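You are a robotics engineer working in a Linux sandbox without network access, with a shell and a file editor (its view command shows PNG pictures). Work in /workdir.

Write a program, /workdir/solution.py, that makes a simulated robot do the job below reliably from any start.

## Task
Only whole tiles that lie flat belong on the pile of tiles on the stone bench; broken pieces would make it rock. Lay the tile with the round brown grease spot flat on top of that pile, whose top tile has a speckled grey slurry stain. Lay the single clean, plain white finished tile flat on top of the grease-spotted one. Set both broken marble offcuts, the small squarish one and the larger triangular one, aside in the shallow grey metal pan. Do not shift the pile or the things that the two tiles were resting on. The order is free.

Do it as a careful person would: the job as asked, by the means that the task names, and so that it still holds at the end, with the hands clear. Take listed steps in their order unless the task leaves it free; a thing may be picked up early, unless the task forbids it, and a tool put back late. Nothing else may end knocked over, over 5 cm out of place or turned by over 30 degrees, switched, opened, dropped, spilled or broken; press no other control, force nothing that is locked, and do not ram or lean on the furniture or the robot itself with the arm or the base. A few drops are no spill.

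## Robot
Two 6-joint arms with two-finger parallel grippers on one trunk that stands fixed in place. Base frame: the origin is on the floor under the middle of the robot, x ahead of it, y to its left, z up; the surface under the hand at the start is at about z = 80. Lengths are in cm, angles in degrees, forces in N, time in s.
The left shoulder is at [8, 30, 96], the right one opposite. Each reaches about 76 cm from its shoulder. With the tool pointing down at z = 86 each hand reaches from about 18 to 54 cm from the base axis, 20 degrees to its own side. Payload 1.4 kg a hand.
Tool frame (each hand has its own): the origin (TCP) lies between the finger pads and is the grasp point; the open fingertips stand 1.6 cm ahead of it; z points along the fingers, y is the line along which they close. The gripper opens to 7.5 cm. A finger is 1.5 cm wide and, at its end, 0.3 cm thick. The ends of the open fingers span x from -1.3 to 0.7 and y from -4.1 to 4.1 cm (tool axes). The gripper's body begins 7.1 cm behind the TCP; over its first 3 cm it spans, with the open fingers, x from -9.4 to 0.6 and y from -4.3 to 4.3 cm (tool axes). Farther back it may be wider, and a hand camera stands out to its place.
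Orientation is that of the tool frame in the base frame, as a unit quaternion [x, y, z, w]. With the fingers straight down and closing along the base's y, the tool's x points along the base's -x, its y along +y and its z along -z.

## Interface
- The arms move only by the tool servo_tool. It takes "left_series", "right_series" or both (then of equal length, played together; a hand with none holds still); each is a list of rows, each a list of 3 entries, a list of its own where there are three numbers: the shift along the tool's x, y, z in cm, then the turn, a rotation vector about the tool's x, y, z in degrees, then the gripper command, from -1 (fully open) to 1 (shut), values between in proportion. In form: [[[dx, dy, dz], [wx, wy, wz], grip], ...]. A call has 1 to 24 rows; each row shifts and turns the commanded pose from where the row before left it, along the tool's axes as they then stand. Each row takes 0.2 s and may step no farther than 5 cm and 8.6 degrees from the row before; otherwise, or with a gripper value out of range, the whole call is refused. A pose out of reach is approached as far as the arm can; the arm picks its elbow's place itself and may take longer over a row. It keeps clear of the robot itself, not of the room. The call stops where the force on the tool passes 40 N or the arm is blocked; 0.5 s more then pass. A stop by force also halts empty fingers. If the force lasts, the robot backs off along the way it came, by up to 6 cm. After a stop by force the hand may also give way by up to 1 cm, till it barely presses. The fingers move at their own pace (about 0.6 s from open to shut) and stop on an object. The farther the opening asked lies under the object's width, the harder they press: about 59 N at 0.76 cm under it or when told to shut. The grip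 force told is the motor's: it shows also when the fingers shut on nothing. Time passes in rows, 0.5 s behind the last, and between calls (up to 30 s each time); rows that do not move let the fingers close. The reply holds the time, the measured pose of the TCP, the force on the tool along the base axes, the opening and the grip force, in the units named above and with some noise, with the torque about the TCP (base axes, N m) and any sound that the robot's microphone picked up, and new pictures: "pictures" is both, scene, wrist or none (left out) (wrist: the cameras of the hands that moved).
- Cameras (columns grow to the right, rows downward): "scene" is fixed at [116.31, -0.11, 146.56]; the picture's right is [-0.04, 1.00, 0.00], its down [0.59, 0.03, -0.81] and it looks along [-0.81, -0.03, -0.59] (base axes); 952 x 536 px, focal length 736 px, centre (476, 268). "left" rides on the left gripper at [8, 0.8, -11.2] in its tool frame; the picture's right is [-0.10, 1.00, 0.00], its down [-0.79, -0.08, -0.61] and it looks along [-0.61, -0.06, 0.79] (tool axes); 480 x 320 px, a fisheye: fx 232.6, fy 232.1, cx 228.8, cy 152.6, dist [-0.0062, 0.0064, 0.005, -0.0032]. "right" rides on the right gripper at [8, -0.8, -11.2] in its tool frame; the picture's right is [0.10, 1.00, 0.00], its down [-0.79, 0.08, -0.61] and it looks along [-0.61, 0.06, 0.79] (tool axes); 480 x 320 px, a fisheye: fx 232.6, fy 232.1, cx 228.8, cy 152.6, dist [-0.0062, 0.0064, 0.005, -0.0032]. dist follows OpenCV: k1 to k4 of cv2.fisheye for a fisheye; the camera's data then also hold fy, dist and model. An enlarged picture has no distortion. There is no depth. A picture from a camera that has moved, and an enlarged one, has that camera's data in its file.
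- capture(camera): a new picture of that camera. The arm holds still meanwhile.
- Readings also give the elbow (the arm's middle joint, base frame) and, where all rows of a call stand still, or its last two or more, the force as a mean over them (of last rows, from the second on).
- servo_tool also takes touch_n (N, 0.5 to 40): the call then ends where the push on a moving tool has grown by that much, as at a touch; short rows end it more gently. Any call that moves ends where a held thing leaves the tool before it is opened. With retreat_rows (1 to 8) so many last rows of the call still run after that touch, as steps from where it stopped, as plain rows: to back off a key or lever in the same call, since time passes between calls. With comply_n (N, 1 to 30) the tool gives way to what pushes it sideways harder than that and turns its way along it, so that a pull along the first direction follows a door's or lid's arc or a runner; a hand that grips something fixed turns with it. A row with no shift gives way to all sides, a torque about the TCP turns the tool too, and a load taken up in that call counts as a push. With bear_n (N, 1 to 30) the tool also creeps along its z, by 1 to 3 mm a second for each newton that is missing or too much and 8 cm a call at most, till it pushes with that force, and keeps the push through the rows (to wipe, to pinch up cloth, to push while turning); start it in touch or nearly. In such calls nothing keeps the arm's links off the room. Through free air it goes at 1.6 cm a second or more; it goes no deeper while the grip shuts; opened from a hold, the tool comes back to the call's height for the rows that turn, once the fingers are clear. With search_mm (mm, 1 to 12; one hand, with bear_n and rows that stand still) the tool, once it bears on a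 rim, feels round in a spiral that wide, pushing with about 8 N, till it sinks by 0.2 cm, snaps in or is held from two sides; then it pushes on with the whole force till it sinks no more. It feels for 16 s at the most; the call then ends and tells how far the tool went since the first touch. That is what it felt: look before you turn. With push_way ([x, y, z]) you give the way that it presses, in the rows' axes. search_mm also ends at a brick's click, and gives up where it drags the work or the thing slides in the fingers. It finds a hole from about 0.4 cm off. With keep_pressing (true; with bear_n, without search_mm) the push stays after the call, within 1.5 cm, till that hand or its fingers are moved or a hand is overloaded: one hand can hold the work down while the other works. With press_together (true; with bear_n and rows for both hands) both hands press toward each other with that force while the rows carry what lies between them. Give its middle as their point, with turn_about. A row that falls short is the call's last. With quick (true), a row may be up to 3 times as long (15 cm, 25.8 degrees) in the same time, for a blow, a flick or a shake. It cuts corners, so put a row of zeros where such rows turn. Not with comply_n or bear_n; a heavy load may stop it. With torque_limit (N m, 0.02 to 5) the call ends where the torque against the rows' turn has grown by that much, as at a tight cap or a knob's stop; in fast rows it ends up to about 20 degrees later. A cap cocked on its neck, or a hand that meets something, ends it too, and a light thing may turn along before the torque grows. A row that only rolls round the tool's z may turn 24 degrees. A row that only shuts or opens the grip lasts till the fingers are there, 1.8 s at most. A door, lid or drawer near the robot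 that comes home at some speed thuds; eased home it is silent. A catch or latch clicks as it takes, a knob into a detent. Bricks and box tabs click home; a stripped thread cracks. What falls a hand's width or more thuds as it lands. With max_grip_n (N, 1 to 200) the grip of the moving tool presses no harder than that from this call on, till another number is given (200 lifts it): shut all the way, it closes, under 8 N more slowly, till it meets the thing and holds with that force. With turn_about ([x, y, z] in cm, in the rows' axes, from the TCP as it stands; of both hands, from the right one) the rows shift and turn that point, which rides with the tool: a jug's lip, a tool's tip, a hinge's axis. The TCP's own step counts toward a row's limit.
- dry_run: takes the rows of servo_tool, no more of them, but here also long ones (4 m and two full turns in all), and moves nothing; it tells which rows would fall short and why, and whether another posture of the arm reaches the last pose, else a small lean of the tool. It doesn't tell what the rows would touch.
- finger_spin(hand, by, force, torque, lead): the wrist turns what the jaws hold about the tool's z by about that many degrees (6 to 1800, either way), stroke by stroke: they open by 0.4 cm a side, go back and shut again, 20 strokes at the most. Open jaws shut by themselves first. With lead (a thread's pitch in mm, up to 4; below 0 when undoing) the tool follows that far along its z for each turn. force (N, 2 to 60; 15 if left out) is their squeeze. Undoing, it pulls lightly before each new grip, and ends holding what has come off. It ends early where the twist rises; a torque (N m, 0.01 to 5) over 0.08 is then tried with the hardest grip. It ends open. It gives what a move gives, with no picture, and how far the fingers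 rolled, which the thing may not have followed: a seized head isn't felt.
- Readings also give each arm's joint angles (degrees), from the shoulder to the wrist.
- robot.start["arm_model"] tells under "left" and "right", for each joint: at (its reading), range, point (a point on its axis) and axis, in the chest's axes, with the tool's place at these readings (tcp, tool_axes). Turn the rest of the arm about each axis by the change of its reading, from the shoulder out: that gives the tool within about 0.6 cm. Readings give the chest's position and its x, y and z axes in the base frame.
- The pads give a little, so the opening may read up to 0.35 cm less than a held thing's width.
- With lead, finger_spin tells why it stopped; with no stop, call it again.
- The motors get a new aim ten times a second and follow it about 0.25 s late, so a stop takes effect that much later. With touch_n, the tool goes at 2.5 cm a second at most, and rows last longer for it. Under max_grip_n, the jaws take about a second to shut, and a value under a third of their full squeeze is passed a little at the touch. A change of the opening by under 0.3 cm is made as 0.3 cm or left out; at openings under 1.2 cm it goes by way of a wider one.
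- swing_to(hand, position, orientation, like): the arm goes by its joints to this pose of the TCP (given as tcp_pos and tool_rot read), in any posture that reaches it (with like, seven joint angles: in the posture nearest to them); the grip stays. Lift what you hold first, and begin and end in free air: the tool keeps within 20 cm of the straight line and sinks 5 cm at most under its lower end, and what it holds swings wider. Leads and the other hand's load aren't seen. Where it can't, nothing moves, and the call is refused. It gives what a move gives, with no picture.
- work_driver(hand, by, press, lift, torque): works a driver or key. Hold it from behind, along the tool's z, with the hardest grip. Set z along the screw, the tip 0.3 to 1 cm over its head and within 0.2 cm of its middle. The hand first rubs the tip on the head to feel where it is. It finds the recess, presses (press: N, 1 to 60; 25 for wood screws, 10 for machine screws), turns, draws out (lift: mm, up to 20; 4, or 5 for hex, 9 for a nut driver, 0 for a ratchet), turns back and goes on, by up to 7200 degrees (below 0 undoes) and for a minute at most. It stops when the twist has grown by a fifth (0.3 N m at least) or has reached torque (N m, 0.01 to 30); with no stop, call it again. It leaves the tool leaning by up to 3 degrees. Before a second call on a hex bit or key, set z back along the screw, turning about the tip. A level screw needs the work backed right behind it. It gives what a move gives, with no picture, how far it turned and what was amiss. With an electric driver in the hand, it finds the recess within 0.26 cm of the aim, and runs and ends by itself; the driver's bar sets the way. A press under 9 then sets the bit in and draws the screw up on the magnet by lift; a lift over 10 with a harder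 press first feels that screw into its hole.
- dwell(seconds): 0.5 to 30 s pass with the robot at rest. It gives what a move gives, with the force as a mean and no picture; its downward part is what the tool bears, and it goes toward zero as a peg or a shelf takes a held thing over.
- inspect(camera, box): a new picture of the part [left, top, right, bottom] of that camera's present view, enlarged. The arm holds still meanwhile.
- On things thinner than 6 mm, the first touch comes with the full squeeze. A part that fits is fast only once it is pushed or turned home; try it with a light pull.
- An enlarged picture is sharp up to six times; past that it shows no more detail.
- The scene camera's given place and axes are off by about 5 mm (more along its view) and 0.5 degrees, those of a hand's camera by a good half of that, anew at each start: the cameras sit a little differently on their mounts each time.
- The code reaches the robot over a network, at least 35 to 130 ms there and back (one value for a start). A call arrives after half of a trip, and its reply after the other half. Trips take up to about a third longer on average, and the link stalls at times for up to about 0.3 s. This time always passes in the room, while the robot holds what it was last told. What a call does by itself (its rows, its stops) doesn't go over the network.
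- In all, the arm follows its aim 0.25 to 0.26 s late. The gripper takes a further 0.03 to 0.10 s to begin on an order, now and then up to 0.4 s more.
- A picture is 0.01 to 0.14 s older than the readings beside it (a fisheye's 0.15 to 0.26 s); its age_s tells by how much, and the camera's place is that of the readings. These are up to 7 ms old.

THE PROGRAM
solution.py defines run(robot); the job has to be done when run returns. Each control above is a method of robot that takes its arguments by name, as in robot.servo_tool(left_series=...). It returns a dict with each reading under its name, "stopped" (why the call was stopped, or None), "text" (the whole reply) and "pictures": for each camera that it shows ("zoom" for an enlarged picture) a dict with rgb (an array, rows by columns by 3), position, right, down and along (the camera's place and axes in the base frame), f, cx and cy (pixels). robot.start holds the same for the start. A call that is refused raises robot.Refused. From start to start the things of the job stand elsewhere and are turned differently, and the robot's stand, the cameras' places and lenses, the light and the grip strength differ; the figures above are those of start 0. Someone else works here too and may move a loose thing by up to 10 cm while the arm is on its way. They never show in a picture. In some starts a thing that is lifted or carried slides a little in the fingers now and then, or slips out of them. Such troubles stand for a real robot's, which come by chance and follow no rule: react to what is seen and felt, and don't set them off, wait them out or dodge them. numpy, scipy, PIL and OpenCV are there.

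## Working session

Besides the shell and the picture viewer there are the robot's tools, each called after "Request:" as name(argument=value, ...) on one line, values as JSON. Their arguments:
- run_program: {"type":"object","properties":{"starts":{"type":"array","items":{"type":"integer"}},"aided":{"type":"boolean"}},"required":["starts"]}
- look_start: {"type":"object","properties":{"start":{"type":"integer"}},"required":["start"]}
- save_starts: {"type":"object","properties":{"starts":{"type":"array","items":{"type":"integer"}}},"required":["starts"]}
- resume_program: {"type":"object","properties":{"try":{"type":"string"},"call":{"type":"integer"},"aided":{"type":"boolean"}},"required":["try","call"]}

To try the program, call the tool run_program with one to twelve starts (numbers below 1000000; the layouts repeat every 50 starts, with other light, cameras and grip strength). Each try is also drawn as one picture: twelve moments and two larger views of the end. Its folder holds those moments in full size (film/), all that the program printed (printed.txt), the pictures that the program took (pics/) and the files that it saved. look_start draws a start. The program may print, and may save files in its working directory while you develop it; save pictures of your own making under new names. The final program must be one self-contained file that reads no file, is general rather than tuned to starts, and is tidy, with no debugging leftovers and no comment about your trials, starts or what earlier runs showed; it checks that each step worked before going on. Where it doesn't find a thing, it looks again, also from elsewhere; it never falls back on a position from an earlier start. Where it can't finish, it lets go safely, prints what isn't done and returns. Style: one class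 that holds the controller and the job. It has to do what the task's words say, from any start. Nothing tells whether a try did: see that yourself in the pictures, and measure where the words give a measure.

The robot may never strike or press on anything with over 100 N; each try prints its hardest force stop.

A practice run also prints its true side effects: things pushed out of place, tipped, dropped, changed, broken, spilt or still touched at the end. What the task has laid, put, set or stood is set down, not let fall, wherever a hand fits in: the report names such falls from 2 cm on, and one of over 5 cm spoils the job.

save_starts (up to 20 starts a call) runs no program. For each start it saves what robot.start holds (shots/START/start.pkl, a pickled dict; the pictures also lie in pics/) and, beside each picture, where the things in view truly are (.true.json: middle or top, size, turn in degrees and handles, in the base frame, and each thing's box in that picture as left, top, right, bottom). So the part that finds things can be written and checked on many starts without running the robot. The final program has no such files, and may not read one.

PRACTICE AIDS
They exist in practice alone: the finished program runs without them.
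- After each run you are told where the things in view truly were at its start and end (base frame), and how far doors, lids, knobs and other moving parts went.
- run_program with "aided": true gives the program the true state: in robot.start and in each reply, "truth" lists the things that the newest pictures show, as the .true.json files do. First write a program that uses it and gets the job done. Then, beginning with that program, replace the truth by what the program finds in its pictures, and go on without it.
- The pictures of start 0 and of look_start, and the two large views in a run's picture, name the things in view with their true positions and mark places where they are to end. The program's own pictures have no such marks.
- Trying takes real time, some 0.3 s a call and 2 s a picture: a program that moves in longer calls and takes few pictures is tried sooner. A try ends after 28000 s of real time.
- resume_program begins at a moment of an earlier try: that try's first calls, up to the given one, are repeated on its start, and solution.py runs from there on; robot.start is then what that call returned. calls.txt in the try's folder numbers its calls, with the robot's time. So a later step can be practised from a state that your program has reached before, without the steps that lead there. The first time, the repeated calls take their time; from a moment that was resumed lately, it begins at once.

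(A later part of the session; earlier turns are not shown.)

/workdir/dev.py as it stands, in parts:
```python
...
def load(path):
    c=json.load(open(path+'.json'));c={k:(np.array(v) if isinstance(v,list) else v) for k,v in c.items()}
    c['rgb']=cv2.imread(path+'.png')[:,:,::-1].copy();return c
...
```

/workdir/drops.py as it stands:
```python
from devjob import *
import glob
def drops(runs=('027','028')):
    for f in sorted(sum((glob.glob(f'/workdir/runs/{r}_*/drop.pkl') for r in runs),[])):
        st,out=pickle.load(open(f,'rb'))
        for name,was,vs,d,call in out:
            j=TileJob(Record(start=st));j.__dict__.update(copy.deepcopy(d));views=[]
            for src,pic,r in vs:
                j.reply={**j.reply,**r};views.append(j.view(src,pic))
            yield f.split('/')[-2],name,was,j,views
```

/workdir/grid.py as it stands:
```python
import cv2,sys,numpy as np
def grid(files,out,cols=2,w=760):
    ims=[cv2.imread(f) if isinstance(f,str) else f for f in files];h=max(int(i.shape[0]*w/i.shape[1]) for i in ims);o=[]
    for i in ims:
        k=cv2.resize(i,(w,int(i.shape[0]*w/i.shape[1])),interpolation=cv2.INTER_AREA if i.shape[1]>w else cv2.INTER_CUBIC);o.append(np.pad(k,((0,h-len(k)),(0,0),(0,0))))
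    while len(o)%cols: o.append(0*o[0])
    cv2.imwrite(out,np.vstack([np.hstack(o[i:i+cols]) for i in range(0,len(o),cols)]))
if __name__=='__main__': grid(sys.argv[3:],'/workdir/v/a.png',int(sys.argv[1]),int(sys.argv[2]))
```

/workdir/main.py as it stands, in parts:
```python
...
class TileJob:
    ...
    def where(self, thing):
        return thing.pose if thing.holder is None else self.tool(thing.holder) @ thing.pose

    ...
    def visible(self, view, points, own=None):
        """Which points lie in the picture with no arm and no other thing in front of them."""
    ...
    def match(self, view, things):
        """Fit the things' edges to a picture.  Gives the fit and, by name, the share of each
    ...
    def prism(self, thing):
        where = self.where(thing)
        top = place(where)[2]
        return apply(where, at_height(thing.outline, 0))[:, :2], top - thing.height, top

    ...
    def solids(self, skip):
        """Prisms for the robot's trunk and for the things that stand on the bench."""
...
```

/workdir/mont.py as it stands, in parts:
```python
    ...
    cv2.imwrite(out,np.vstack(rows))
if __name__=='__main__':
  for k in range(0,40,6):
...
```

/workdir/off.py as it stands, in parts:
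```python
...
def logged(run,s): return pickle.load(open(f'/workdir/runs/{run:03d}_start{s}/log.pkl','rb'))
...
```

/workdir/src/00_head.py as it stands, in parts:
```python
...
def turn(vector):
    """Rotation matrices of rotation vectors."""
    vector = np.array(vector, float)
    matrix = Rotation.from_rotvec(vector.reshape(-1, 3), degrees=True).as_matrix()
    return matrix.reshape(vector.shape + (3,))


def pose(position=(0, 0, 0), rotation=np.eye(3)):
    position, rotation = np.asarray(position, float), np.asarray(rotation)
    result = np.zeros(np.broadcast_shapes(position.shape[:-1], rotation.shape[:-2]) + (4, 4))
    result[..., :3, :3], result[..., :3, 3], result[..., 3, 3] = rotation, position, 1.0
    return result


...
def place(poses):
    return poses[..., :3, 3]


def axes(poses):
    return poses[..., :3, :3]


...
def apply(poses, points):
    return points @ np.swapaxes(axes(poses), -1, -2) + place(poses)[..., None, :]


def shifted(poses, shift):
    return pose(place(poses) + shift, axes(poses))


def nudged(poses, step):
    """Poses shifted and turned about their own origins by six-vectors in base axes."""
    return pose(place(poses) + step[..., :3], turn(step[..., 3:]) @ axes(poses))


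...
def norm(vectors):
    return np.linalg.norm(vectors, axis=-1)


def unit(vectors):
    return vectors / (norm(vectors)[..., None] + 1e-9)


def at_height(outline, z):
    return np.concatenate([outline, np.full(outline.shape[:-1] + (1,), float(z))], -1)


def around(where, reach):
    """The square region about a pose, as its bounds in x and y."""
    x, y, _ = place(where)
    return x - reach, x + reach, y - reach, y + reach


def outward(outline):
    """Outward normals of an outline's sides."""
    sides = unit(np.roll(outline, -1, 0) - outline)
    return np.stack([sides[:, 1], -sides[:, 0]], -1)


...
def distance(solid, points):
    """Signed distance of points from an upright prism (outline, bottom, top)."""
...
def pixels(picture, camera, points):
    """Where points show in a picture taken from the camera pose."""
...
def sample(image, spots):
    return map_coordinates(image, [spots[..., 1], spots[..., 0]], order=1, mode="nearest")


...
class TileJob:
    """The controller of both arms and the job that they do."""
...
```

```bash
cd /workdir; cat > tum.py <<'E'
from drops import *
def edge_field(self, views, region, top, cell):
    grid = np.stack(np.meshgrid(np.arange(*region[:2], cell), np.arange(*region[2:], cell),
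                                np.arange(BENCH - cell, top, cell), indexing="ij"), -1).astype(np.float32)
    field, count = 0, 1.5
    for view in views:
        image = view.channels["offcut"]
        slope = (cv2.Sobel(image, -1, 1, 0) + 1j * cv2.Sobel(image, -1, 0, 1)) / 8
        doubled = slope ** 2 / (np.abs(slope) ** 2 + EPS ** 2)
        blur = np.clip(0.4 * cell * view.picture["f"] / norm(grid.mean((0, 1, 2)) - place(view.camera)), 0.7, 3)
        doubled = gaussian_filter(doubled, blur) * blur
        spots = pixels(view.picture, view.camera, grid)
        shown = self.visible(view, grid[1::3, 1::3, 1::3].reshape(-1, 3)).reshape(grid[1::3, 1::3, 1::3].shape[:3])
        shown = shown[np.ix_(*(np.minimum(np.arange(n) // 3, m - 1) for n, m in zip(grid.shape, shown.shape)))]
        value = sample(doubled, spots) * shown
        motion = np.stack(np.gradient(spots[..., 0] + 1j * spots[..., 1], axis=(0, 1, 2)), -1)
        motion = (motion / (np.sqrt((np.abs(motion) ** 2).sum(-1, keepdims=True) / 2) + 1e-9)).astype(np.complex64)
        field = field - ((value.conj().astype(np.complex64)[..., None] * motion)[..., None] * motion[..., None, :]).real
        count = count + shown
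    return grid, field / count[..., None, None]
EPS=0.12
def tumble(self, outline, views, region, cell, N=40000, keep=400, rounds=24, verbose=False):
    size = 2 * norm(outline).max()
    grid, field = edge_field(self, views, region, BENCH + min(size, 17) + 1, cell)
    near = np.min([distance(self.prism(t), grid) for t in self.things.values() if t.kind != 'pan'], 0)
    field = np.where(near[..., None, None] < 0.4, np.eye(3) * np.minimum(near + 0.4, 0)[..., None, None], field).astype(np.float32)
    sides = np.roll(outline, -1, 0) - outline
    line = outline[:, None] + np.linspace(0.1, 0.9, 6)[:, None] * sides[:, None]
    points = np.concatenate([at_height(line, 0), at_height(line, -SLAB)], 1)
    corners = np.concatenate([at_height(outline, 0), at_height(outline, -SLAB)])
    ways = at_height(unit(sides), 0)
    def grounded(poses):
        return shifted(poses, (BENCH - apply(poses, corners)[..., 2].min(-1))[..., None] * UP)
    def scores(poses, field):
        index = np.round((apply(poses, points.reshape(-1, 3)) - grid[0, 0, 0]) / cell).astype(int)
        index = np.ravel_multi_index(np.moveaxis(index, -1, 0), grid.shape[:3], mode="clip")
        forms = field.reshape(-1, 3, 3)[index.reshape(len(poses), *points.shape[:2])].mean(2)
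        d = ways @ np.swapaxes(axes(poses), -1, -2)
        side = np.einsum("nsi,nsij,nsj->ns", d, forms, d)
        return np.log(np.maximum(side, -0.03) + 0.04).mean(1), side
    r = self.random
    side = r.integers(len(outline), size=N)
    rot = turn(r.uniform(0, 360, (N, 1)) * UP) @ turn(r.uniform(0, 180, (N, 1)) * [1, 0, 0]) @ turn(-np.degrees(np.arctan2(ways[side, 1:2], ways[side, :1])) * UP)
    crowd = grounded(pose(r.uniform([region[0] + 2, region[2] + 2, 0], [region[1] - 2, region[3] - 2, 0], (N, 3)), rot))
    for k, blur in enumerate(np.geomspace(size / 14, 0.5 * cell, 6)):
        soft = gaussian_filter(field, blur / cell, axes=(0, 1, 2)) * np.sqrt(1 + (blur / cell) ** 2)
        s = np.concatenate([scores(c, soft)[0] for c in np.array_split(crowd, 10)])
        order = np.argsort(-s)[:int(keep / 1.6 ** k)]; crowd, s = crowd[order], s[order]
        for _ in range(rounds // 6):
            steps = r.normal(0, 1, (len(crowd), 16, 6)) * blur * np.repeat([0.7, 100 / size], 3) * r.uniform(0.2, 1.2, (len(crowd), 16, 1)); steps[:, 0] = 0
            kids = grounded(nudged(crowd[:, None], steps))
            ks = scores(kids.reshape(-1, 4, 4), soft)[0].reshape(len(crowd), 16)
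            crowd, s = kids[np.arange(len(crowd)), ks.argmax(1)], ks.max(1)
    order = np.argsort(-s)
    return np.exp(s[order]) - 0.04, crowd[order], scores(crowd[order], soft)[1]
def cen(p): return apply(p, np.array([[0, 0, -.5]]))[..., 0, :]
def draw(j, views, outline, where, T):
    ims = []
    for v in views:
        im = v.picture['rgb'][:, :, ::-1].copy()
        for z in (0, -1):
            o = np.concatenate([np.linspace(a, b, 8) for a, b in zip(outline, np.roll(outline, -1, 0))])
            cv2.polylines(im, [(pixels(v.picture, v.camera, apply(where, at_height(o, z))) * 16).astype(np.int32)], True, (0, 0, 255), 1, cv2.LINE_AA, 4)
        u = np.clip(pixels(v.picture, v.camera, np.array([T['centre']]))[0].astype(int), -200, 900); h = 100
        ims.append(np.pad(im, ((400, 800), (400, 800), (0, 0)))[u[1] + 400 - h:u[1] + 400 + h, u[0] + 400 - h:u[0] + 400 + h].copy())
    return ims
if __name__ == '__main__':
    for tag, name, was, j, views in drops():
        T = j.T[name]; t = time.process_time()
        s, P, sd = tumble(j, TILE, views, around(was, 22), 0.45)
        e = norm(cen(P) - T['centre']); ok = e < 1.5
        print(tag, name[:4], 'tilt', T['tilt'], '| %.3f' % s[0], cen(P[0]) - T['centre'], 'tilt %.0f' % np.degrees(np.arccos(P[0][2, 2])), sd[0], 'n ok', ok.sum(), 'best ok %.3f' % (s[ok].max() if ok.any() else 0), 'best other %.3f' % (s[e > 4].max() if (e > 4).any() else 0), '%.0fs' % (time.process_time() - t), flush=True)
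E
timeout 570 python tum.py
```

```text
027_start0 grea tilt 40 | 0.330 [-14.69  -0.39  -3.49] tilt 3 [0.32 0.36 0.35 0.29] n ok 0 best ok 0.000 best other 0.330 4s
027_start0 fini tilt 173 | 0.344 [-0.22  0.15 -0.05] tilt 6 [0.35 0.35 0.39 0.3 ] n ok 37 best ok 0.344 best other 0.231 4s
028_start1 grea tilt 67 | 0.331 [-14.43  -5.1   -5.13] tilt 1 [0.31 0.32 0.35 0.35] n ok 0 best ok 0.000 best other 0.331 4s
028_start1 fini tilt 115 | 0.192 [-0.32  0.04 -0.09] tilt 118 [0.24 0.1  0.2  0.28] n ok 5 best ok 0.192 best other 0.164 4s
028_start16 grea tilt 41 | 0.324 [-14.43  -0.46  -3.47] tilt 177 [0.28 0.28 0.37 0.39] n ok 0 best ok 0.000 best other 0.324 4s
028_start16 fini tilt 41 | 0.192 [-0.25  0.4  -0.02] tilt 139 [0.17 0.21 0.26 0.14] n ok 21 best ok 0.192 best other 0.165 4s
028_start22 grea tilt 61 | 0.324 [-15.48  -4.76  -4.76] tilt 178 [0.29 0.31 0.36 0.34] n ok 0 best ok 0.000 best other 0.324 4s
028_start22 fini tilt 138 | 0.240 [-0.43  0.56 -0.14] tilt 40 [0.17 0.28 0.25 0.28] n ok 5 best ok 0.240 best other 0.129 4s
028_start3 grea tilt 33 | 0.317 [ 0.14 -0.31  0.23] tilt 144 [0.31 0.48 0.26 0.26] n ok 22 best ok 0.317 best other 0.274 4s
028_start3 fini tilt 140 | 0.320 [ 0.11 -0.14  0.22] tilt 139 [0.31 0.34 0.5  0.2 ] n ok 3 best ok 0.320 best other 0.181 4s
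028_start30 grea tilt 51 | 0.323 [-13.97  -4.16  -4.39] tilt 179 [0.3  0.31 0.35 0.34] n ok 0 best ok 0.000 best other 0.323 4s
028_start30 fini tilt 0 | 0.298 [ 0.28 -0.08  0.05] tilt 180 [0.3  0.29 0.29 0.31] n ok 38 best ok 0.298 best other 0.000 4s
028_start33 grea tilt 33 | 0.302 [-14.03  -1.65  -4.08] tilt 179 [0.37 0.25 0.28 0.32] n ok 0 best ok 0.000 best other 0.302 4s
028_start33 fini tilt 180 | 0.313 [-0.36 -0.1   0.05] tilt 180 [0.33 0.35 0.31 0.27] n ok 5 best ok 0.313 best other 0.243 4s
028_start4 grea tilt 33 | 0.315 [-0.36 -0.42  0.21] tilt 34 [0.26 0.45 0.3  0.28] n ok 13 best ok 0.315 best other 0.295 4s
028_start4 fini tilt 66 | 0.203 [-0.37  0.17  0.07] tilt 65 [0.21 0.2  0.22 0.19] n ok 24 best ok 0.203 best other 0.154 4s
028_start6 grea tilt 32 | 0.285 [-15.35  -2.56  -3.64] tilt 175 [0.26 0.28 0.2  0.45] n ok 3 best ok 0.281 best other 0.285 4s
028_start6 fini tilt 59 | 0.221 [ 0.28 -0.14 -0.13] tilt 57 [0.16 0.25 0.22 0.28] n ok 36 best ok 0.221 best other 0.177 4s
```

```bash
cd /workdir; python - <<'E'
s=open('tum.py').read()
s=s.replace("""near = np.min([distance(self.prism(t), grid) for t in self.things.values() if t.kind != 'pan'], 0)""","""near = reduce(np.minimum, (distance(solid, grid) for solid in self.solids(())))""")
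s=s.replace("""near[..., None, None] < 0.4, np.eye(3) * np.minimum(near + 0.4, 0)""","""near[..., None, None] < NEAR, np.eye(3) * np.minimum(near + 0.6, 0)""")
s=s.replace("EPS=0.12","EPS=float(os.environ.get('EPS',.12));NEAR=float(os.environ.get('NEAR',.7))")
s=s.replace("around(was, 22), 0.45)","around(was, 22), 0.45, N=int(os.environ.get('N',40000)), keep=int(os.environ.get('K',400)))")
open('tum.py','w').write(s)
E
(timeout 570 python tum.py > v/t1.txt &  N=150000 K=1000 timeout 570 python tum.py > v/t2.txt; wait); cut -c1-150 v/t1.txt; echo; cut -c1-150 v/t2.txt
```

```text
027_start0 grea tilt 40 | 0.284 [0.07 0.12 0.01] tilt 141 [0.27 0.33 0.33 0.22] n ok 27 best ok 0.284 best other 0.000 4s
027_start0 fini tilt 173 | 0.334 [-0.12  0.1  -0.1 ] tilt 174 [0.35 0.37 0.32 0.3 ] n ok 38 best ok 0.334 best other 0.000 3s
028_start1 grea tilt 67 | 0.187 [0.38 0.43 0.06] tilt 67 [0.22 0.17 0.16 0.2 ] n ok 10 best ok 0.187 best other 0.158 3s
028_start1 fini tilt 115 | 0.197 [-0.39 -0.01 -0.11] tilt 118 [0.25 0.1  0.21 0.27] n ok 7 best ok 0.197 best other 0.163 3s
028_start16 grea tilt 41 | 0.273 [-0.38 -0.22 -0.03] tilt 40 [0.28 0.27 0.21 0.34] n ok 38 best ok 0.273 best other 0.000 3s
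028_start16 fini tilt 41 | 0.175 [-0.7   0.61  0.22] tilt 137 [0.27 0.09 0.17 0.2 ] n ok 20 best ok 0.175 best other 0.121 3s
028_start22 grea tilt 61 | 0.175 [-0.49  0.1   0.47] tilt 65 [0.18 0.14 0.17 0.22] n ok 13 best ok 0.175 best other 0.135 4s
028_start22 fini tilt 138 | 0.239 [-0.45  0.54 -0.15] tilt 40 [0.16 0.28 0.25 0.28] n ok 9 best ok 0.239 best other 0.127 4s
028_start3 grea tilt 33 | 0.299 [ 0.05 -0.18  0.46] tilt 36 [0.24 0.46 0.29 0.25] n ok 25 best ok 0.299 best other 0.212 4s
028_start3 fini tilt 140 | 0.300 [ 0.11 -0.15  0.24] tilt 139 [0.48 0.18 0.29 0.3 ] n ok 7 best ok 0.300 best other 0.144 4s
028_start30 grea tilt 51 | 0.175 [-0.86 -0.97  0.05] tilt 129 [0.24 0.18 0.19 0.11] n ok 15 best ok 0.175 best other 0.128 4s
028_start30 fini tilt 0 | 0.298 [ 0.29 -0.06  0.04] tilt 180 [0.29 0.31 0.29 0.29] n ok 38 best ok 0.298 best other 0.000 3s
028_start33 grea tilt 33 | 0.265 [-0.12 -0.51 -0.31] tilt 34 [0.18 0.43 0.25 0.25] n ok 23 best ok 0.265 best other 0.144 4s
028_start33 fini tilt 180 | 0.295 [-0.52 -0.01  0.05] tilt 0 [0.28 0.26 0.29 0.35] n ok 12 best ok 0.295 best other 0.158 3s
028_start4 grea tilt 33 | 0.298 [-0.23 -0.47  0.13] tilt 37 [0.26 0.4  0.3  0.26] n ok 22 best ok 0.298 best other 0.173 4s
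028_start4 fini tilt 66 | 0.200 [-0.37  0.17  0.13] tilt 65 [0.21 0.19 0.21 0.19] n ok 22 best ok 0.200 best other 0.154 4s
028_start6 grea tilt 32 | 0.274 [ 0.57 -0.74 -0.21] tilt 34 [0.2  0.47 0.25 0.24] n ok 22 best ok 0.274 best other 0.155 4s
028_start6 fini tilt 59 | 0.216 [0.07 0.16 0.12] tilt 122 [0.18 0.25 0.19 0.25] n ok 38 best ok 0.216 best other 0.000 3s

027_start0 grea tilt 40 | 0.286 [ 0.05 -0.25  0.28] tilt 41 [0.31 0.22 0.28 0.35] n ok 76 best ok 0.286 best other 0.000 5s
027_start0 fini tilt 173 | 0.336 [-0.12  0.13 -0.09] tilt 174 [0.34 0.37 0.34 0.29] n ok 95 best ok 0.336 best other 0.000 5s
028_start1 grea tilt 67 | 0.188 [0.3  0.43 0.28] tilt 67 [0.15 0.2  0.22 0.19] n ok 17 best ok 0.188 best other 0.148 5s
028_start1 fini tilt 115 | 0.195 [-0.21  0.24 -0.07] tilt 116 [0.2  0.27 0.24 0.1 ] n ok 20 best ok 0.195 best other 0.175 5s
028_start16 grea tilt 41 | 0.275 [-0.35 -0.32  0.02] tilt 139 [0.29 0.36 0.22 0.26] n ok 85 best ok 0.275 best other 0.195 5s
028_start16 fini tilt 41 | 0.179 [-0.29  0.61  0.21] tilt 43 [0.26 0.21 0.19 0.09] n ok 44 best ok 0.179 best other 0.135 5s
028_start22 grea tilt 61 | 0.177 [-0.66  0.07  0.53] tilt 67 [0.17 0.2  0.19 0.15] n ok 28 best ok 0.177 best other 0.137 5s
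028_start22 fini tilt 138 | 0.242 [-0.47  0.5  -0.13] tilt 140 [0.16 0.29 0.25 0.29] n ok 25 best ok 0.242 best other 0.131 5s
028_start3 grea tilt 33 | 0.299 [-0.01 -0.18  0.46] tilt 144 [0.24 0.26 0.29 0.45] n ok 46 best ok 0.299 best other 0.211 5s
028_start3 fini tilt 140 | 0.301 [ 0.17 -0.04  0.19] tilt 41 [0.29 0.2  0.48 0.3 ] n ok 36 best ok 0.301 best other 0.160 5s
028_start30 grea tilt 51 | 0.178 [-0.55 -1.13 -0.05] tilt 50 [0.2  0.2  0.21 0.12] n ok 47 best ok 0.178 best other 0.127 5s
028_start30 fini tilt 0 | 0.297 [ 0.26 -0.07  0.05] tilt 0 [0.29 0.29 0.29 0.31] n ok 95 best ok 0.297 best other 0.000 4s
028_start33 grea tilt 33 | 0.270 [-0.18 -0.44 -0.26] tilt 146 [0.24 0.43 0.19 0.26] n ok 54 best ok 0.270 best other 0.144 4s
028_start33 fini tilt 180 | 0.296 [-0.35 -0.01  0.04] tilt 180 [0.29 0.27 0.28 0.35] n ok 35 best ok 0.296 best other 0.158 4s
028_start4 grea tilt 33 | 0.300 [-0.38 -0.43  0.4 ] tilt 144 [0.31 0.4  0.25 0.27] n ok 58 best ok 0.300 best other 0.174 5s
028_start4 fini tilt 66 | 0.205 [-0.35  0.14  0.08] tilt 65 [0.2  0.2  0.22 0.19] n ok 58 best ok 0.205 best other 0.155 5s
028_start6 grea tilt 32 | 0.274 [ 0.54 -0.78 -0.14] tilt 35 [0.25 0.24 0.2  0.46] n ok 66 best ok 0.274 best other 0.158 5s
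028_start6 fini tilt 59 | 0.220 [0.36 0.3  0.11] tilt 58 [0.18 0.25 0.23 0.22] n ok 93 best ok 0.220 best other 0.166 5s
```

```bash
cd /workdir; cat > tum2.py <<'E'
from tum import *
def sweeps(run,s):
    st,log=logged(run,s);out=[];cur=[]
    for c,a,r,n,d in log:
        if c!='capture': cur=[];continue
        cur.append((a,r,n,d))
        if a['camera']=='scene':
            if len(cur)>=7 and 'pan' in d['things']:
                views=[]
                for a,r,n,dd in cur[-9:]:
                    j=TileJob(Record(start=st));j.__dict__.update(dd);j.reply=r;views.append(j.view(a['camera'],r['pictures'][a['camera']]))
                yield j,views,n
            cur=[]
if __name__=='__main__':
  for run,s in((30,107),(30,37),(30,105)):
    for k,(j,views,n) in enumerate(sweeps(run,s)):
        if k>3: break
        name='small offcut' if s==107 else 'triangular offcut'
        j.things.pop(name,None);T=j.T[name];t=time.process_time()
        was=pose(np.array(T['centre'])+[3,-2,0])
        sc,P,sd=tumble(j,OFFCUTS[name],views,around(was,14),0.25,N=150000,keep=1000)
        e = norm(cen(P) - T['centre']); ok = e < 1.5
        print(s,n,T['tilt'], '| %.3f' % sc[0], cen(P[0]) - T['centre'], 'tilt %.0f' % np.degrees(np.arccos(P[0][2, 2])), sd[0], 'n ok', ok.sum(), 'best ok %.3f' % (sc[ok].max() if ok.any() else 0), 'best other %.3f' % (sc[e > 4].max() if (e > 4).any() else 0), '%.0fs' % (time.process_time() - t), flush=True)
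        if s==107 and k==0:
            from grid import grid
            grid([i[60:140,60:140] for i in draw(j,views,OFFCUTS[name],P[0],T)],'v/a.png',5,320)
E
timeout 500 python tum2.py
```

```text
107 75 0 | 0.201 [-0.36  0.11  0.33] tilt 9 [0.24 0.17 0.26 0.15] n ok 42 best ok 0.201 best other 0.148 4s
107 143 90 | 0.141 [10.48  8.45  0.5 ] tilt 121 [0.15 0.14 0.12 0.15] n ok 0 best ok 0.000 best other 0.141 4s
107 172 90 | 0.152 [10.28  9.1   0.43] tilt 127 [0.18 0.16 0.11 0.17] n ok 0 best ok 0.000 best other 0.152 4s
107 332 90 | 0.139 [10.29  8.13  0.58] tilt 57 [0.16 0.14 0.16 0.11] n ok 0 best ok 0.000 best other 0.139 4s
37 60 0 | 0.250 [ 0.2  -0.62  0.27] tilt 6 [0.21 0.29 0.25] n ok 95 best ok 0.250 best other 0.000 6s
37 97 0 | 0.108 [ 0.63 -0.32  0.81] tilt 20 [0.04 0.16 0.17] n ok 49 best ok 0.108 best other 0.000 6s
37 325 0 | 0.252 [ 0.25 -0.85  0.23] tilt 5 [0.25 0.27 0.24] n ok 95 best ok 0.252 best other 0.000 6s
37 375 0 | 0.274 [ 0.32 -0.6   0.28] tilt 7 [0.25 0.33 0.25] n ok 95 best ok 0.274 best other 0.000 6s
105 69 0 | 0.281 [ 0.16 -1.24  0.18] tilt 3 [0.25 0.29 0.31] n ok 95 best ok 0.281 best other 0.000 6s
105 291 0 | 0.275 [ 0.28 -0.95  0.49] tilt 11 [0.25 0.24 0.35] n ok 95 best ok 0.275 best other 0.000 6s
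105 354 0 | 0.329 [ 0.74 -0.29 -0.09] tilt 5 [0.36 0.29 0.34] n ok 95 best ok 0.329 best other 0.000 6s
```

View /workdir/v/a.png

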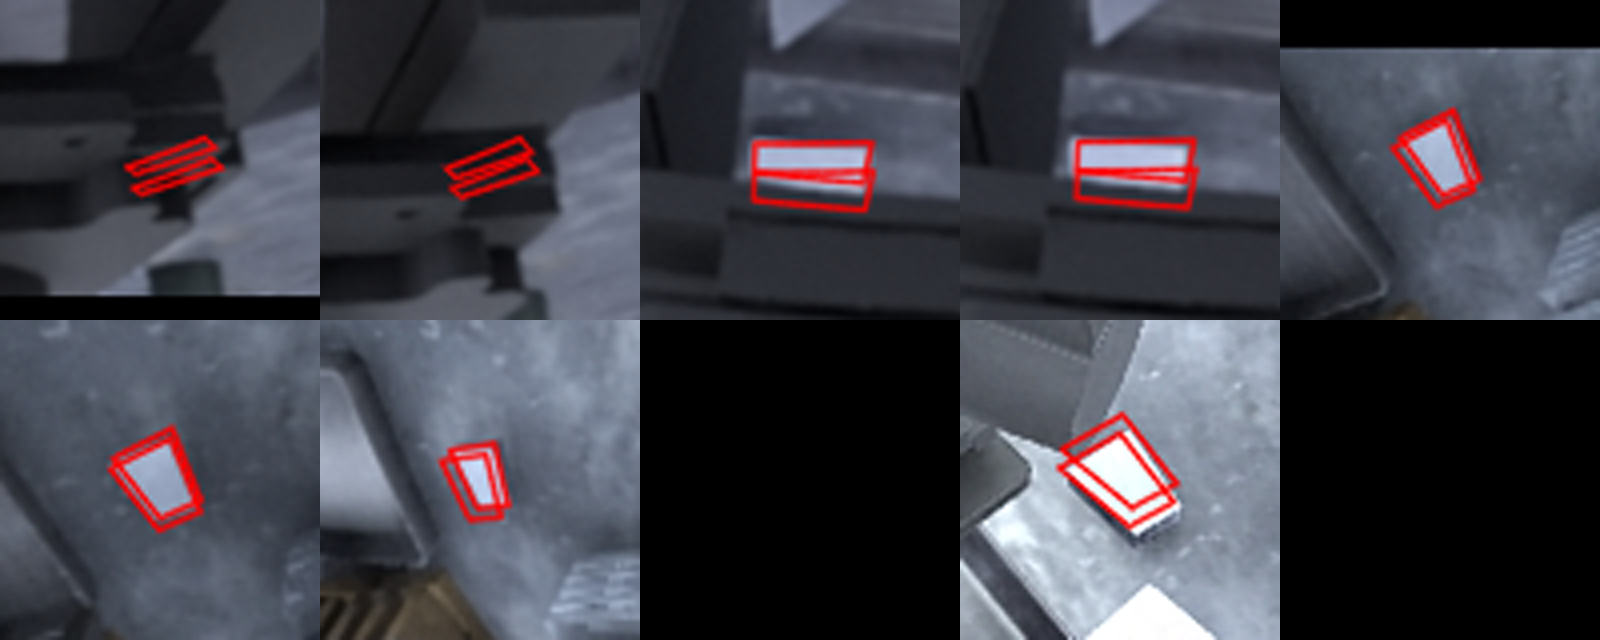

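```bash
cd /workdir; cat > slips.py <<'E'
from devjob import *
import glob,re
n=0
for d in sorted(glob.glob('runs/0*')):
    run=int(d[5:8])
    if run<14 or run in(24,25,26,27,28) or not os.path.exists(d+'/dev.txt'): continue
    n+=1;cur=None;ev=[]
    L=open(d+'/dev.txt').read().split('\n')
    for i,l in enumerate(L):
        m=re.match(r"## bring \d+ t=\d+ \['(.*)'\]",l)
        if m: cur=m[1]
        if l.startswith('Setback') and('left the tool' in l or 'slipped' in l):
            c=[int(x.split()[2]) for x in L[i:] if x.startswith(('## review','## bring'))]
            ev.append((cur,c[0] if c else 0))
    if ev:
        try: log=pickle.load(open(d+'/log.pkl','rb'))[1]
        except Exception as e: log=[]
        for cur,c in ev:
            T=[x[4]['T'].get(cur) for x in log if c+10<x[3]<c+30];T0=[x[4]['T'].get(cur) for x in log if x[3]<c]
            print(d,cur,c,T0 and T0[-1]['centre'],'->',T and (T[-1]['centre'],T[-1]['tilt']))
print(n,'runs')
E
timeout 500 python slips.py
```

```text
runs/019_start56 triangular offcut 58 [] -> []
runs/019_start56 small offcut 311 [] -> []
runs/019_start61 finished tile 191 [] -> []
runs/019_start63 small offcut 91 [] -> []
runs/023_start26 finished tile 240 [] -> []
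runs/023_start29 triangular offcut 58 [] -> []
runs/030_start105 triangular offcut 267 [43.2, -35.2, 80.5] -> ([42.9, -35.3, 80.5], 0)
runs/030_start107 small offcut 118 [45.1, -3.5, 84.8] -> ([39.1, -3.4, 81.4], 90)
runs/030_start37 triangular offcut 298 [43.7, -33.9, 80.5] -> ([43.5, -34.0, 80.5], 0)
runs/030_start37 triangular offcut 348 [43.4, -34.0, 84.7] -> ([44.1, -30.6, 80.5], 0)
runs/030_start37 triangular offcut 398 [44.1, -30.6, 80.5] -> ([44.2, -30.6, 80.5], 0)
61 runs
```

```bash
cd /workdir; ls tum.py tum2.py slips.py; cat solution.py; grep -n reduce src/*.py
```

```text
slips.py
tum.py
tum2.py
import sys;sys.path.insert(0,'/workdir')
from devjob import *
def run(robot): devrun(robot)
src/00_head.py:12:from functools import reduce
src/00_head.py:186:    return reduce(np.maximum, (normal[0] * x + normal[1] * y - normal @ corner
```

```bash
cd /workdir; cat > tum3.py <<'E'
from tum2 import *
import tum
from grid import grid
ims=[]
for k,(j,views,n) in enumerate(sweeps(30,107)):
    if k==0: continue
    if k>4: break
    name='small offcut';j.things.pop(name,None);T=j.T[name];was=pose(np.array(T['centre']))
    for tum.EPS in(.12,.05):
        sc,P,sd=tumble(j,OFFCUTS[name],views,around(was,6),0.25,N=50000,keep=1000)
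        print(n,T['tilt'], '| %.3f' % sc[0], cen(P[0]) - T['centre'], 'tilt %.0f' % np.degrees(np.arccos(P[0][2, 2])), sd[0])
    if k<3: ims+=[i[70:130,70:130] for i in draw(j,views,OFFCUTS[name],P[0],T)]+[i[70:130,70:130] for i in draw(j,views,OFFCUTS[name],pose([0,0,0]),T)]
grid(ims,'v/a.png',9,210)
E
timeout 500 python tum3.py
```

```text
143 90 | 0.121 [-0.31 -0.58  0.49] tilt 127 [0.21 0.13 0.05 0.14]
143 90 | 0.140 [ 0.15 -0.15  0.53] tilt 103 [0.21 0.09 0.15 0.13]
172 90 | 0.114 [-6.54 -2.66 -0.03] tilt 70 [0.16 0.06 0.17 0.1 ]
172 90 | 0.152 [-6.37 -3.81 -0.06] tilt 73 [0.19 0.1  0.24 0.11]
332 90 | 0.120 [-0.27 -0.39  0.25] tilt 112 [0.1  0.11 0.18 0.1 ]
332 90 | 0.137 [-0.27 -0.37  0.25] tilt 112 [0.12 0.13 0.21 0.11]
361 90 | 0.138 [-6.29 -1.03 -0.05] tilt 74 [0.2  0.12 0.14 0.11]
361 90 | 0.168 [-6.37 -1.46 -0.07] tilt 74 [0.24 0.15 0.16 0.14]
```

View /workdir/v/a.png

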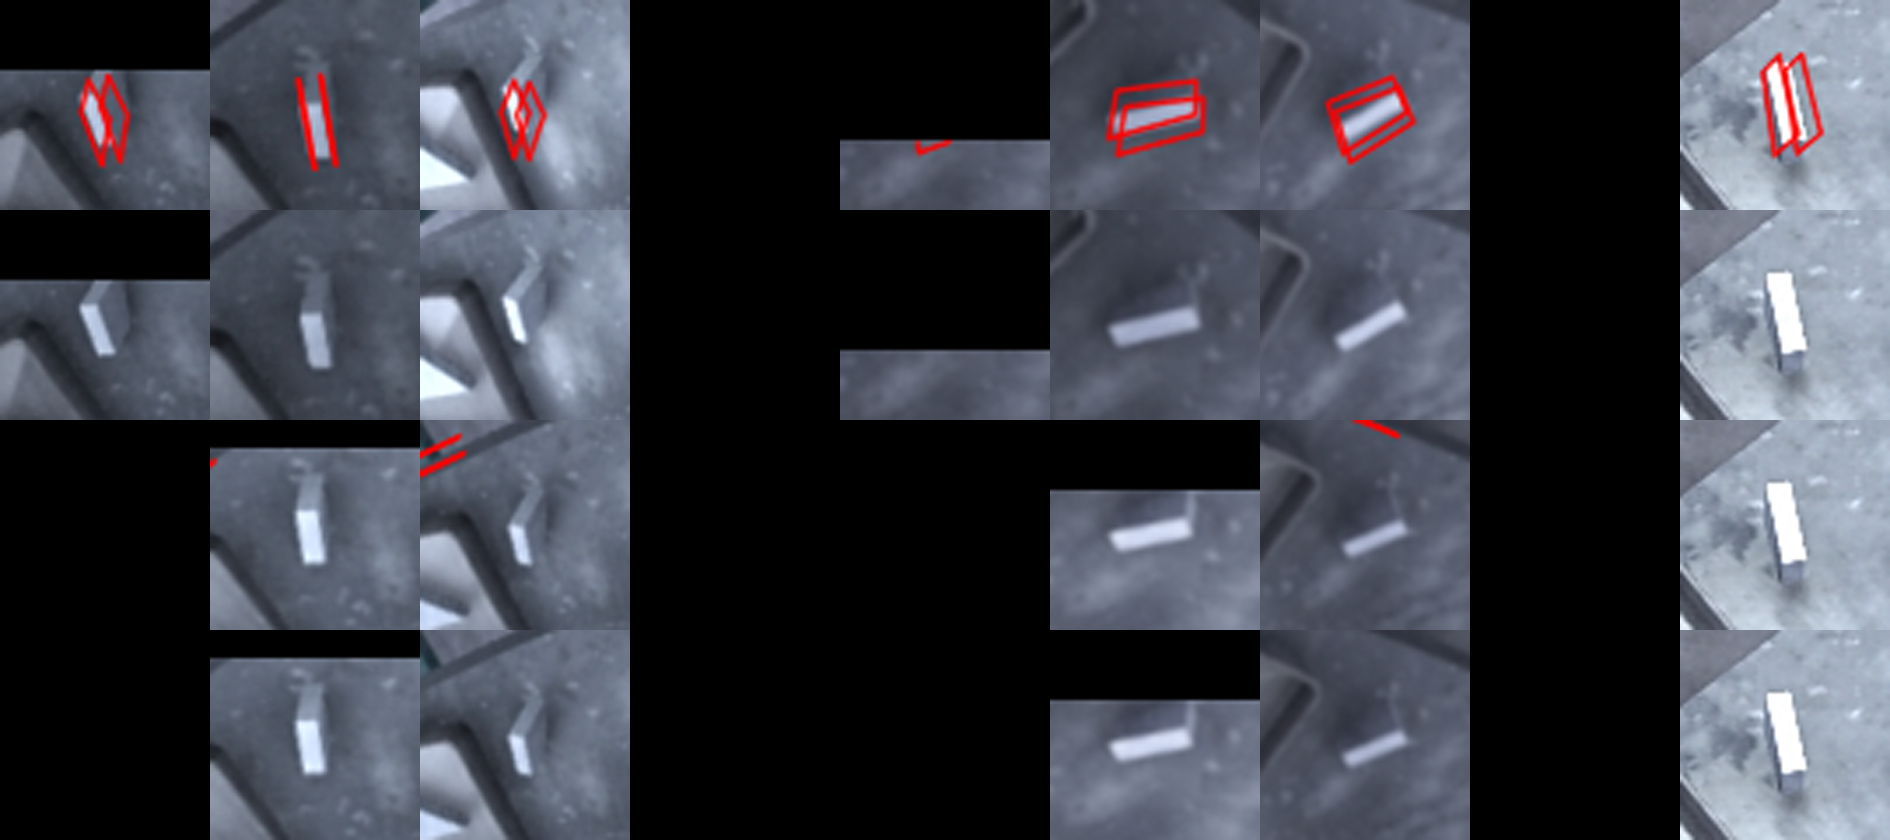

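```bash
cd /workdir; cat > tum4.py <<'E'
from tum2 import sweeps,cen,draw
from drops import *
E_=lambda k,d:float(os.environ.get(k,d))
EPS,LAM,TEN,FLO=E_('EPS',.12),E_('LAM',1),E_('TEN',1),E_('FLO',.04)
def edge_field(self, views, grid, cell):
    """By place: the views' mean rise in brightness as a vector, and three more rows, a matrix whose form rates an edge's direction."""
    field, count = 0, 1.5
    for view in views:
        image = view.channels["offcut"]
        slope = (cv2.Sobel(image, -1, 1, 0) + 1j * cv2.Sobel(image, -1, 0, 1)) / 8
        slope /= np.hypot(np.abs(slope), EPS)
        blur = np.clip(0.4 * cell * view.picture["f"] / norm(grid.mean((0, 1, 2)) - place(view.camera)), 0.7, 3)
        spots = pixels(view.picture, view.camera, grid)
        shown = self.visible(view, grid[1::3, 1::3, 1::3].reshape(-1, 3)).reshape(grid[1::3, 1::3, 1::3].shape[:3])
        shown = shown[np.ix_(*(np.minimum(np.arange(n) // 3, m - 1) for n, m in zip(grid.shape, shown.shape)))]
        single, double = ((sample(gaussian_filter(slope ** k, blur) * blur, spots) * shown).conj().astype(np.complex64)[..., None] for k in (1, 2))
        motion = np.stack(np.gradient(spots @ [1, 1j], axis=(0, 1, 2)), -1).astype(np.complex64)
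        motion = motion / (norm(motion)[..., None] / 2 ** .5 + 1e-9)
        field = field + (np.concatenate([single, -double * motion], -1)[..., None] * motion[..., None, :]).real
        count = count + shown
    return field / count[..., None, None]
def tumble(self, outline, views, region, cell, N=150000, keep=1000, rounds=24):
    size = 2 * norm(outline).max()
    grid = np.stack(np.meshgrid(np.arange(*region[:2], cell), np.arange(*region[2:], cell),
                                np.arange(BENCH - cell, BENCH + min(size, 17) + 1, cell), indexing="ij"), -1).astype(np.float32)
    field = edge_field(self, views, grid, cell)
    near = reduce(np.minimum, (distance(solid, grid) for solid in self.solids(())))
    field = np.where(near[..., None, None] < .7, np.eye(4, 3, -1) * np.minimum(near + 0.6, 0)[..., None, None], field).astype(np.float32)
    n = len(outline)
    top, foot = at_height(outline, 0), at_height(outline, -SLAB)
    corners = np.concatenate([top, foot])
    starts = np.array([top, foot, top]); ends = np.array([np.roll(top, -1, 0), np.roll(foot, -1, 0), foot])
    points = starts[:, :, None] + np.linspace(.12, .88, 5)[:, None] * (ends - starts)[:, :, None]
    ways = unit(ends - starts)[0]; normals = at_height(outward(outline), 0); ups = np.tile(UP, (n, 1))
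    # each edge bounds two faces: their normals, and the ways into them
    faces = np.array([[ups, -ups, normals], [normals, normals, np.roll(normals, 1, 0)]])
    into = np.array([[-normals, -normals, ways], [-ups, ups, -np.roll(ways, 1, 0)]])
    def grounded(poses):
        return shifted(poses, (BENCH - apply(poses, corners)[..., 2].min(-1))[..., None] * UP)
    def scores(poses, field):
        index = np.round((apply(poses, points.reshape(-1, 3)) - grid[0, 0, 0]) / cell).astype(int)
        index = np.ravel_multi_index(np.moveaxis(index, -1, 0), grid.shape[:3], mode="clip")
        forms = field.reshape(-1, 4, 3)[index.reshape(len(poses), *points.shape[:3])].mean(3)
        d = ways @ np.swapaxes(axes(poses), -1, -2)
        side = np.einsum("nsi,nsij,nsj->ns", d, forms[:, :2, :, 1:].mean(1), d)
        lit = np.maximum(np.einsum("fesi,ni->nfes", faces, poses[:, 2, :3]), 0) ** 2
        rise = np.einsum("nfes,fesj,nesj->n", lit, into, forms[..., 0, :] @ axes(poses)[:, None]) / lit.sum((1, 2, 3))
        return (TEN * np.log(np.maximum(side, -0.03) + 0.04).mean(1) + LAM * np.log(np.maximum(rise, -0.01) + FLO)) / (TEN + LAM), np.c_[side, rise]
    r = self.random
    side = r.integers(len(outline), size=N)
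    rot = turn(r.uniform(0, 360, (N, 1)) * UP) @ turn(r.uniform(0, 180, (N, 1)) * [1, 0, 0]) @ turn(-np.degrees(np.arctan2(ways[side, 1:2], ways[side, :1])) * UP)
    crowd = grounded(pose(r.uniform([region[0] + 2, region[2] + 2, 0], [region[1] - 2, region[3] - 2, 0], (N, 3)), rot))
    for k, blur in enumerate(np.geomspace(max(size / 14, .5), 0.5 * cell, 6)):
        soft = gaussian_filter(field, blur / cell, axes=(0, 1, 2)) * np.sqrt(1 + (blur / cell) ** 2)
        s = np.concatenate([scores(c, soft)[0] for c in np.array_split(crowd, 30)])
        order = np.argsort(-s)[:int(keep / 1.6 ** k)]; crowd, s = crowd[order], s[order]
        for _ in range(rounds // 6):
            steps = r.normal(0, 1, (len(crowd), 16, 6)) * blur * np.repeat([0.7, 100 / size], 3) * r.uniform(0.2, 1.2, (len(crowd), 16, 1)); steps[:, 0] = 0
            kids = grounded(nudged(crowd[:, None], steps))
            ks = scores(kids.reshape(-1, 4, 4), soft)[0].reshape(len(crowd), 16)
            crowd, s = kids[np.arange(len(crowd)), ks.argmax(1)], ks.max(1)
    order = np.argsort(-s)
    return np.exp(s[order]) - 0.04, crowd[order], scores(crowd[order], soft)[1]
def rep(tag,T,s,P,sd,t):
    e = norm(cen(P) - T['centre']); ok = e < 1.5;tl=np.degrees(np.arccos(abs(P[0][2, 2])))
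    print(tag, 'tilt', min(T['tilt'],180-T['tilt']), '%.0f | %.3f' % (tl,s[0]), cen(P[0]) - T['centre'], sd[0], 'n ok', ok.sum(), 'other %.3f' % (s[e > 4].max() if (e > 4).any() else 0), '%.0fs' % (time.process_time() - t), flush=True)
if __name__ == '__main__':
    if 'o' in sys.argv[1]:
      for k,(j,views,n) in enumerate(sweeps(30,107)):
        if k>7: break
        name='small offcut';j.things.pop(name,None);T=j.T[name];t=time.process_time()
        rep(n,T,*tumble(j,OFFCUTS[name],views,around(pose(np.array(T['centre'])+[3,-2,0]),14),0.25),t)
    if 't' in sys.argv[1]:
      for tag, name, was, j, views in drops():
        t = time.process_time();rep(tag[4:]+name[:4],j.T[name],*tumble(j, TILE, views, around(was, 22), 0.45),t)
E
(timeout 570 python tum4.py ot > v/t1.txt &  TEN=0 timeout 570 python tum4.py ot > v/t2.txt; wait); cut -c1-150 v/t1.txt; echo; cut -c1-150 v/t2.txt
```

```text
75 tilt 0 3 | 0.248 [-0.27  0.03  0.07] [0.26 0.16 0.23 0.14 0.32] n ok 95 other 0.000 5s
143 tilt 90 89 | 0.197 [-0.19 -0.12 -0.16] [0.16 0.07 0.32 0.02 0.35] n ok 64 other 0.105 5s
172 tilt 90 90 | 0.199 [-0.18 -0.15 -0.14] [0.15 0.08 0.31 0.01 0.36] n ok 80 other 0.100 5s
332 tilt 90 87 | 0.185 [ 0.12 -0.19 -0.14] [ 0.29  0.08  0.2  -0.    0.33] n ok 74 other 0.107 5s
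361 tilt 90 90 | 0.174 [-0.13 -0.22 -0.16] [0.12 0.08 0.25 0.01 0.31] n ok 64 other 0.119 5s
387 tilt 90 88 | 0.212 [-0.28 -0.22 -0.14] [0.16 0.11 0.35 0.01 0.37] n ok 75 other 0.119 5s
416 tilt 90 88 | 0.179 [-0.12 -0.04 -0.14] [0.14 0.07 0.26 0.03 0.29] n ok 94 other 0.109 6s
442 tilt 90 90 | 0.190 [-0.12 -0.23 -0.16] [0.17 0.06 0.32 0.01 0.35] n ok 74 other 0.126 6s
start0grea tilt 40 39 | 0.274 [ 0.02 -0.11  0.08] [0.3  0.35 0.29 0.23 0.26] n ok 64 other 0.150 6s
start0fini tilt 7 5 | 0.398 [-0.16  0.04 -0.26] [0.34 0.39 0.3  0.31 0.48] n ok 95 other 0.000 7s
start1grea tilt 67 67 | 0.187 [0.28 0.43 0.21] [0.15 0.19 0.23 0.21 0.18] n ok 24 other 0.135 6s
start1fini tilt 65 65 | 0.177 [  5.39 -24.09   0.32] [0.2  0.19 0.18 0.15 0.18] n ok 15 other 0.177 6s
start16grea tilt 41 37 | 0.254 [-0.34 -0.16 -0.16] [0.23 0.27 0.26 0.37 0.23] n ok 86 other 0.000 7s
start16fini tilt 41 46 | 0.141 [ 0.32  1.4  -0.17] [0.1  0.25 0.11 0.14 0.14] n ok 21 other 0.123 6s
start22grea tilt 61 3 | 0.162 [-15.26 -20.59  -4.69] [0.21 0.1  0.05 0.14 0.22] n ok 16 other 0.162 6s
start22fini tilt 42 37 | 0.214 [-0.75  0.54 -0.28] [0.19 0.24 0.22 0.28 0.2 ] n ok 20 other 0.122 6s
start3grea tilt 33 34 | 0.276 [-0.01 -0.09  0.18] [0.21 0.5  0.24 0.24 0.27] n ok 45 other 0.192 7s
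start3fini tilt 40 41 | 0.263 [-0.01 -0.29  0.19] [0.3  0.28 0.48 0.17 0.24] n ok 15 other 0.161 7s
start30grea tilt 51 47 | 0.146 [-0.42 -1.04 -0.29] [0.17 0.1  0.2  0.18 0.13] n ok 25 other 0.120 7s
start30fini tilt 0 0 | 0.282 [ 0.16 -0.2   0.02] [0.3  0.32 0.27 0.3  0.27] n ok 95 other 0.000 7s
start33grea tilt 33 32 | 0.248 [-0.32 -0.49 -0.49] [0.22 0.4  0.19 0.26 0.24] n ok 69 other 0.145 6s
start33fini tilt 0 0 | 0.337 [-0.63  0.06  0.04] [0.29 0.25 0.29 0.36 0.39] n ok 54 other 0.156 6s
start4grea tilt 33 35 | 0.273 [-0.18 -0.42  0.01] [0.24 0.43 0.27 0.28 0.25] n ok 36 other 0.132 7s
start4fini tilt 66 65 | 0.220 [-0.57 -0.16  0.05] [0.2  0.24 0.16 0.19 0.24] n ok 15 other 0.147 7s
start6grea tilt 32 30 | 0.252 [ 0.52 -0.62 -0.63] [0.19 0.4  0.16 0.27 0.26] n ok 45 other 0.162 7s
start6fini tilt 59 58 | 0.215 [ 0.03 -0.43 -0.04] [0.18 0.22 0.16 0.25 0.23] n ok 27 other 0.151 7s

75 tilt 0 1 | 0.327 [-0.32  0.05  0.04] [0.22 0.17 0.24 0.12 0.33] n ok 95 other 0.000 5s
143 tilt 90 90 | 0.347 [-0.17 -0.12 -0.16] [0.16 0.07 0.32 0.01 0.35] n ok 37 other 0.193 5s
172 tilt 90 90 | 0.360 [-0.22 -0.12 -0.13] [0.15 0.08 0.32 0.   0.36] n ok 44 other 0.203 5s
332 tilt 90 89 | 0.349 [-0.1  -0.22 -0.16] [ 0.17  0.07  0.3  -0.01  0.35] n ok 48 other 0.185 5s
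361 tilt 90 90 | 0.318 [-0.19 -0.24 -0.15] [ 0.13  0.07  0.26 -0.    0.32] n ok 42 other 0.196 5s
387 tilt 90 90 | 0.390 [-0.24 -0.12 -0.12] [ 0.17  0.11  0.34 -0.01  0.39] n ok 50 other 0.183 5s
416 tilt 90 89 | 0.295 [-0.12 -0.19 -0.11] [0.14 0.07 0.24 0.03 0.29] n ok 30 other 0.195 6s
442 tilt 90 89 | 0.364 [-0.13 -0.18 -0.12] [ 0.17  0.05  0.32 -0.    0.36] n ok 44 other 0.181 6s
start0grea tilt 40 35 | 0.259 [ 0.16 -0.45 -0.11] [0.31 0.3  0.19 0.22 0.26] n ok 6 other 0.215 6s
start0fini tilt 7 5 | 0.486 [-0.31  0.08 -0.36] [0.3  0.29 0.33 0.35 0.49] n ok 22 other 0.223 7s
start1grea tilt 67 7 | 0.197 [-17.69  -5.14  -4.21] [0.05 0.06 0.03 0.13 0.2 ] n ok 0 other 0.197 6s
start1fini tilt 65 3 | 0.209 [ 29.11 -12.12  -4.89] [-0.03  0.12 -0.02  0.12  0.21] n ok 0 other 0.209 6s
start16grea tilt 41 33 | 0.236 [-0.35 -0.04 -0.35] [0.2  0.33 0.21 0.2  0.24] n ok 18 other 0.164 6s
start16fini tilt 41 2 | 0.192 [-20.05  -8.35  -4.49] [0.03 0.04 0.03 0.19 0.19] n ok 0 other 0.192 7s
start22grea tilt 61 7 | 0.221 [-18.68  -4.5   -4.01] [0.04 0.14 0.06 0.11 0.22] n ok 0 other 0.221 6s
start22fini tilt 42 1 | 0.209 [-13.23  -7.91  -3.72] [0.12 0.12 0.   0.04 0.21] n ok 0 other 0.209 6s
start3grea tilt 33 9 | 0.230 [-18.7    1.03  -2.82] [0.25 0.1  0.07 0.07 0.23] n ok 0 other 0.230 6s
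start3fini tilt 40 2 | 0.251 [-21.73 -10.69  -4.35] [0.02 0.07 0.23 0.09 0.25] n ok 0 other 0.251 7s
start30grea tilt 51 72 | 0.199 [ 0.76 14.03  1.17] [ 0.07  0.01  0.01 -1.23  0.2 ] n ok 0 other 0.199 7s
start30fini tilt 0 0 | 0.268 [ 0.06 -0.22  0.06] [0.25 0.3  0.29 0.31 0.27] n ok 82 other 0.180 7s
start33grea tilt 33 39 | 0.204 [ 0.64 -0.13 -0.15] [0.17 0.34 0.21 0.01 0.2 ] n ok 9 other 0.173 7s
start33fini tilt 0 0 | 0.393 [-0.55  0.11  0.03] [0.3  0.36 0.26 0.25 0.39] n ok 2 other 0.191 6s
start4grea tilt 33 4 | 0.199 [-19.76  -0.33  -3.64] [0.05 0.05 0.25 0.01 0.2 ] n ok 0 other 0.199 7s
start4fini tilt 66 2 | 0.222 [ 18.95 -12.42  -6.19] [-0.    0.04 -0.06  0.18  0.22] n ok 0 other 0.222 7s
start6grea tilt 32 10 | 0.230 [-17.67  -0.22  -2.66] [0.03 0.16 0.09 0.1  0.23] n ok 0 other 0.230 7s
start6fini tilt 59 0 | 0.228 [-19.08 -12.5   -6.16] [0.12 0.15 0.02 0.1  0.23] n ok 0 other 0.228 7s
```

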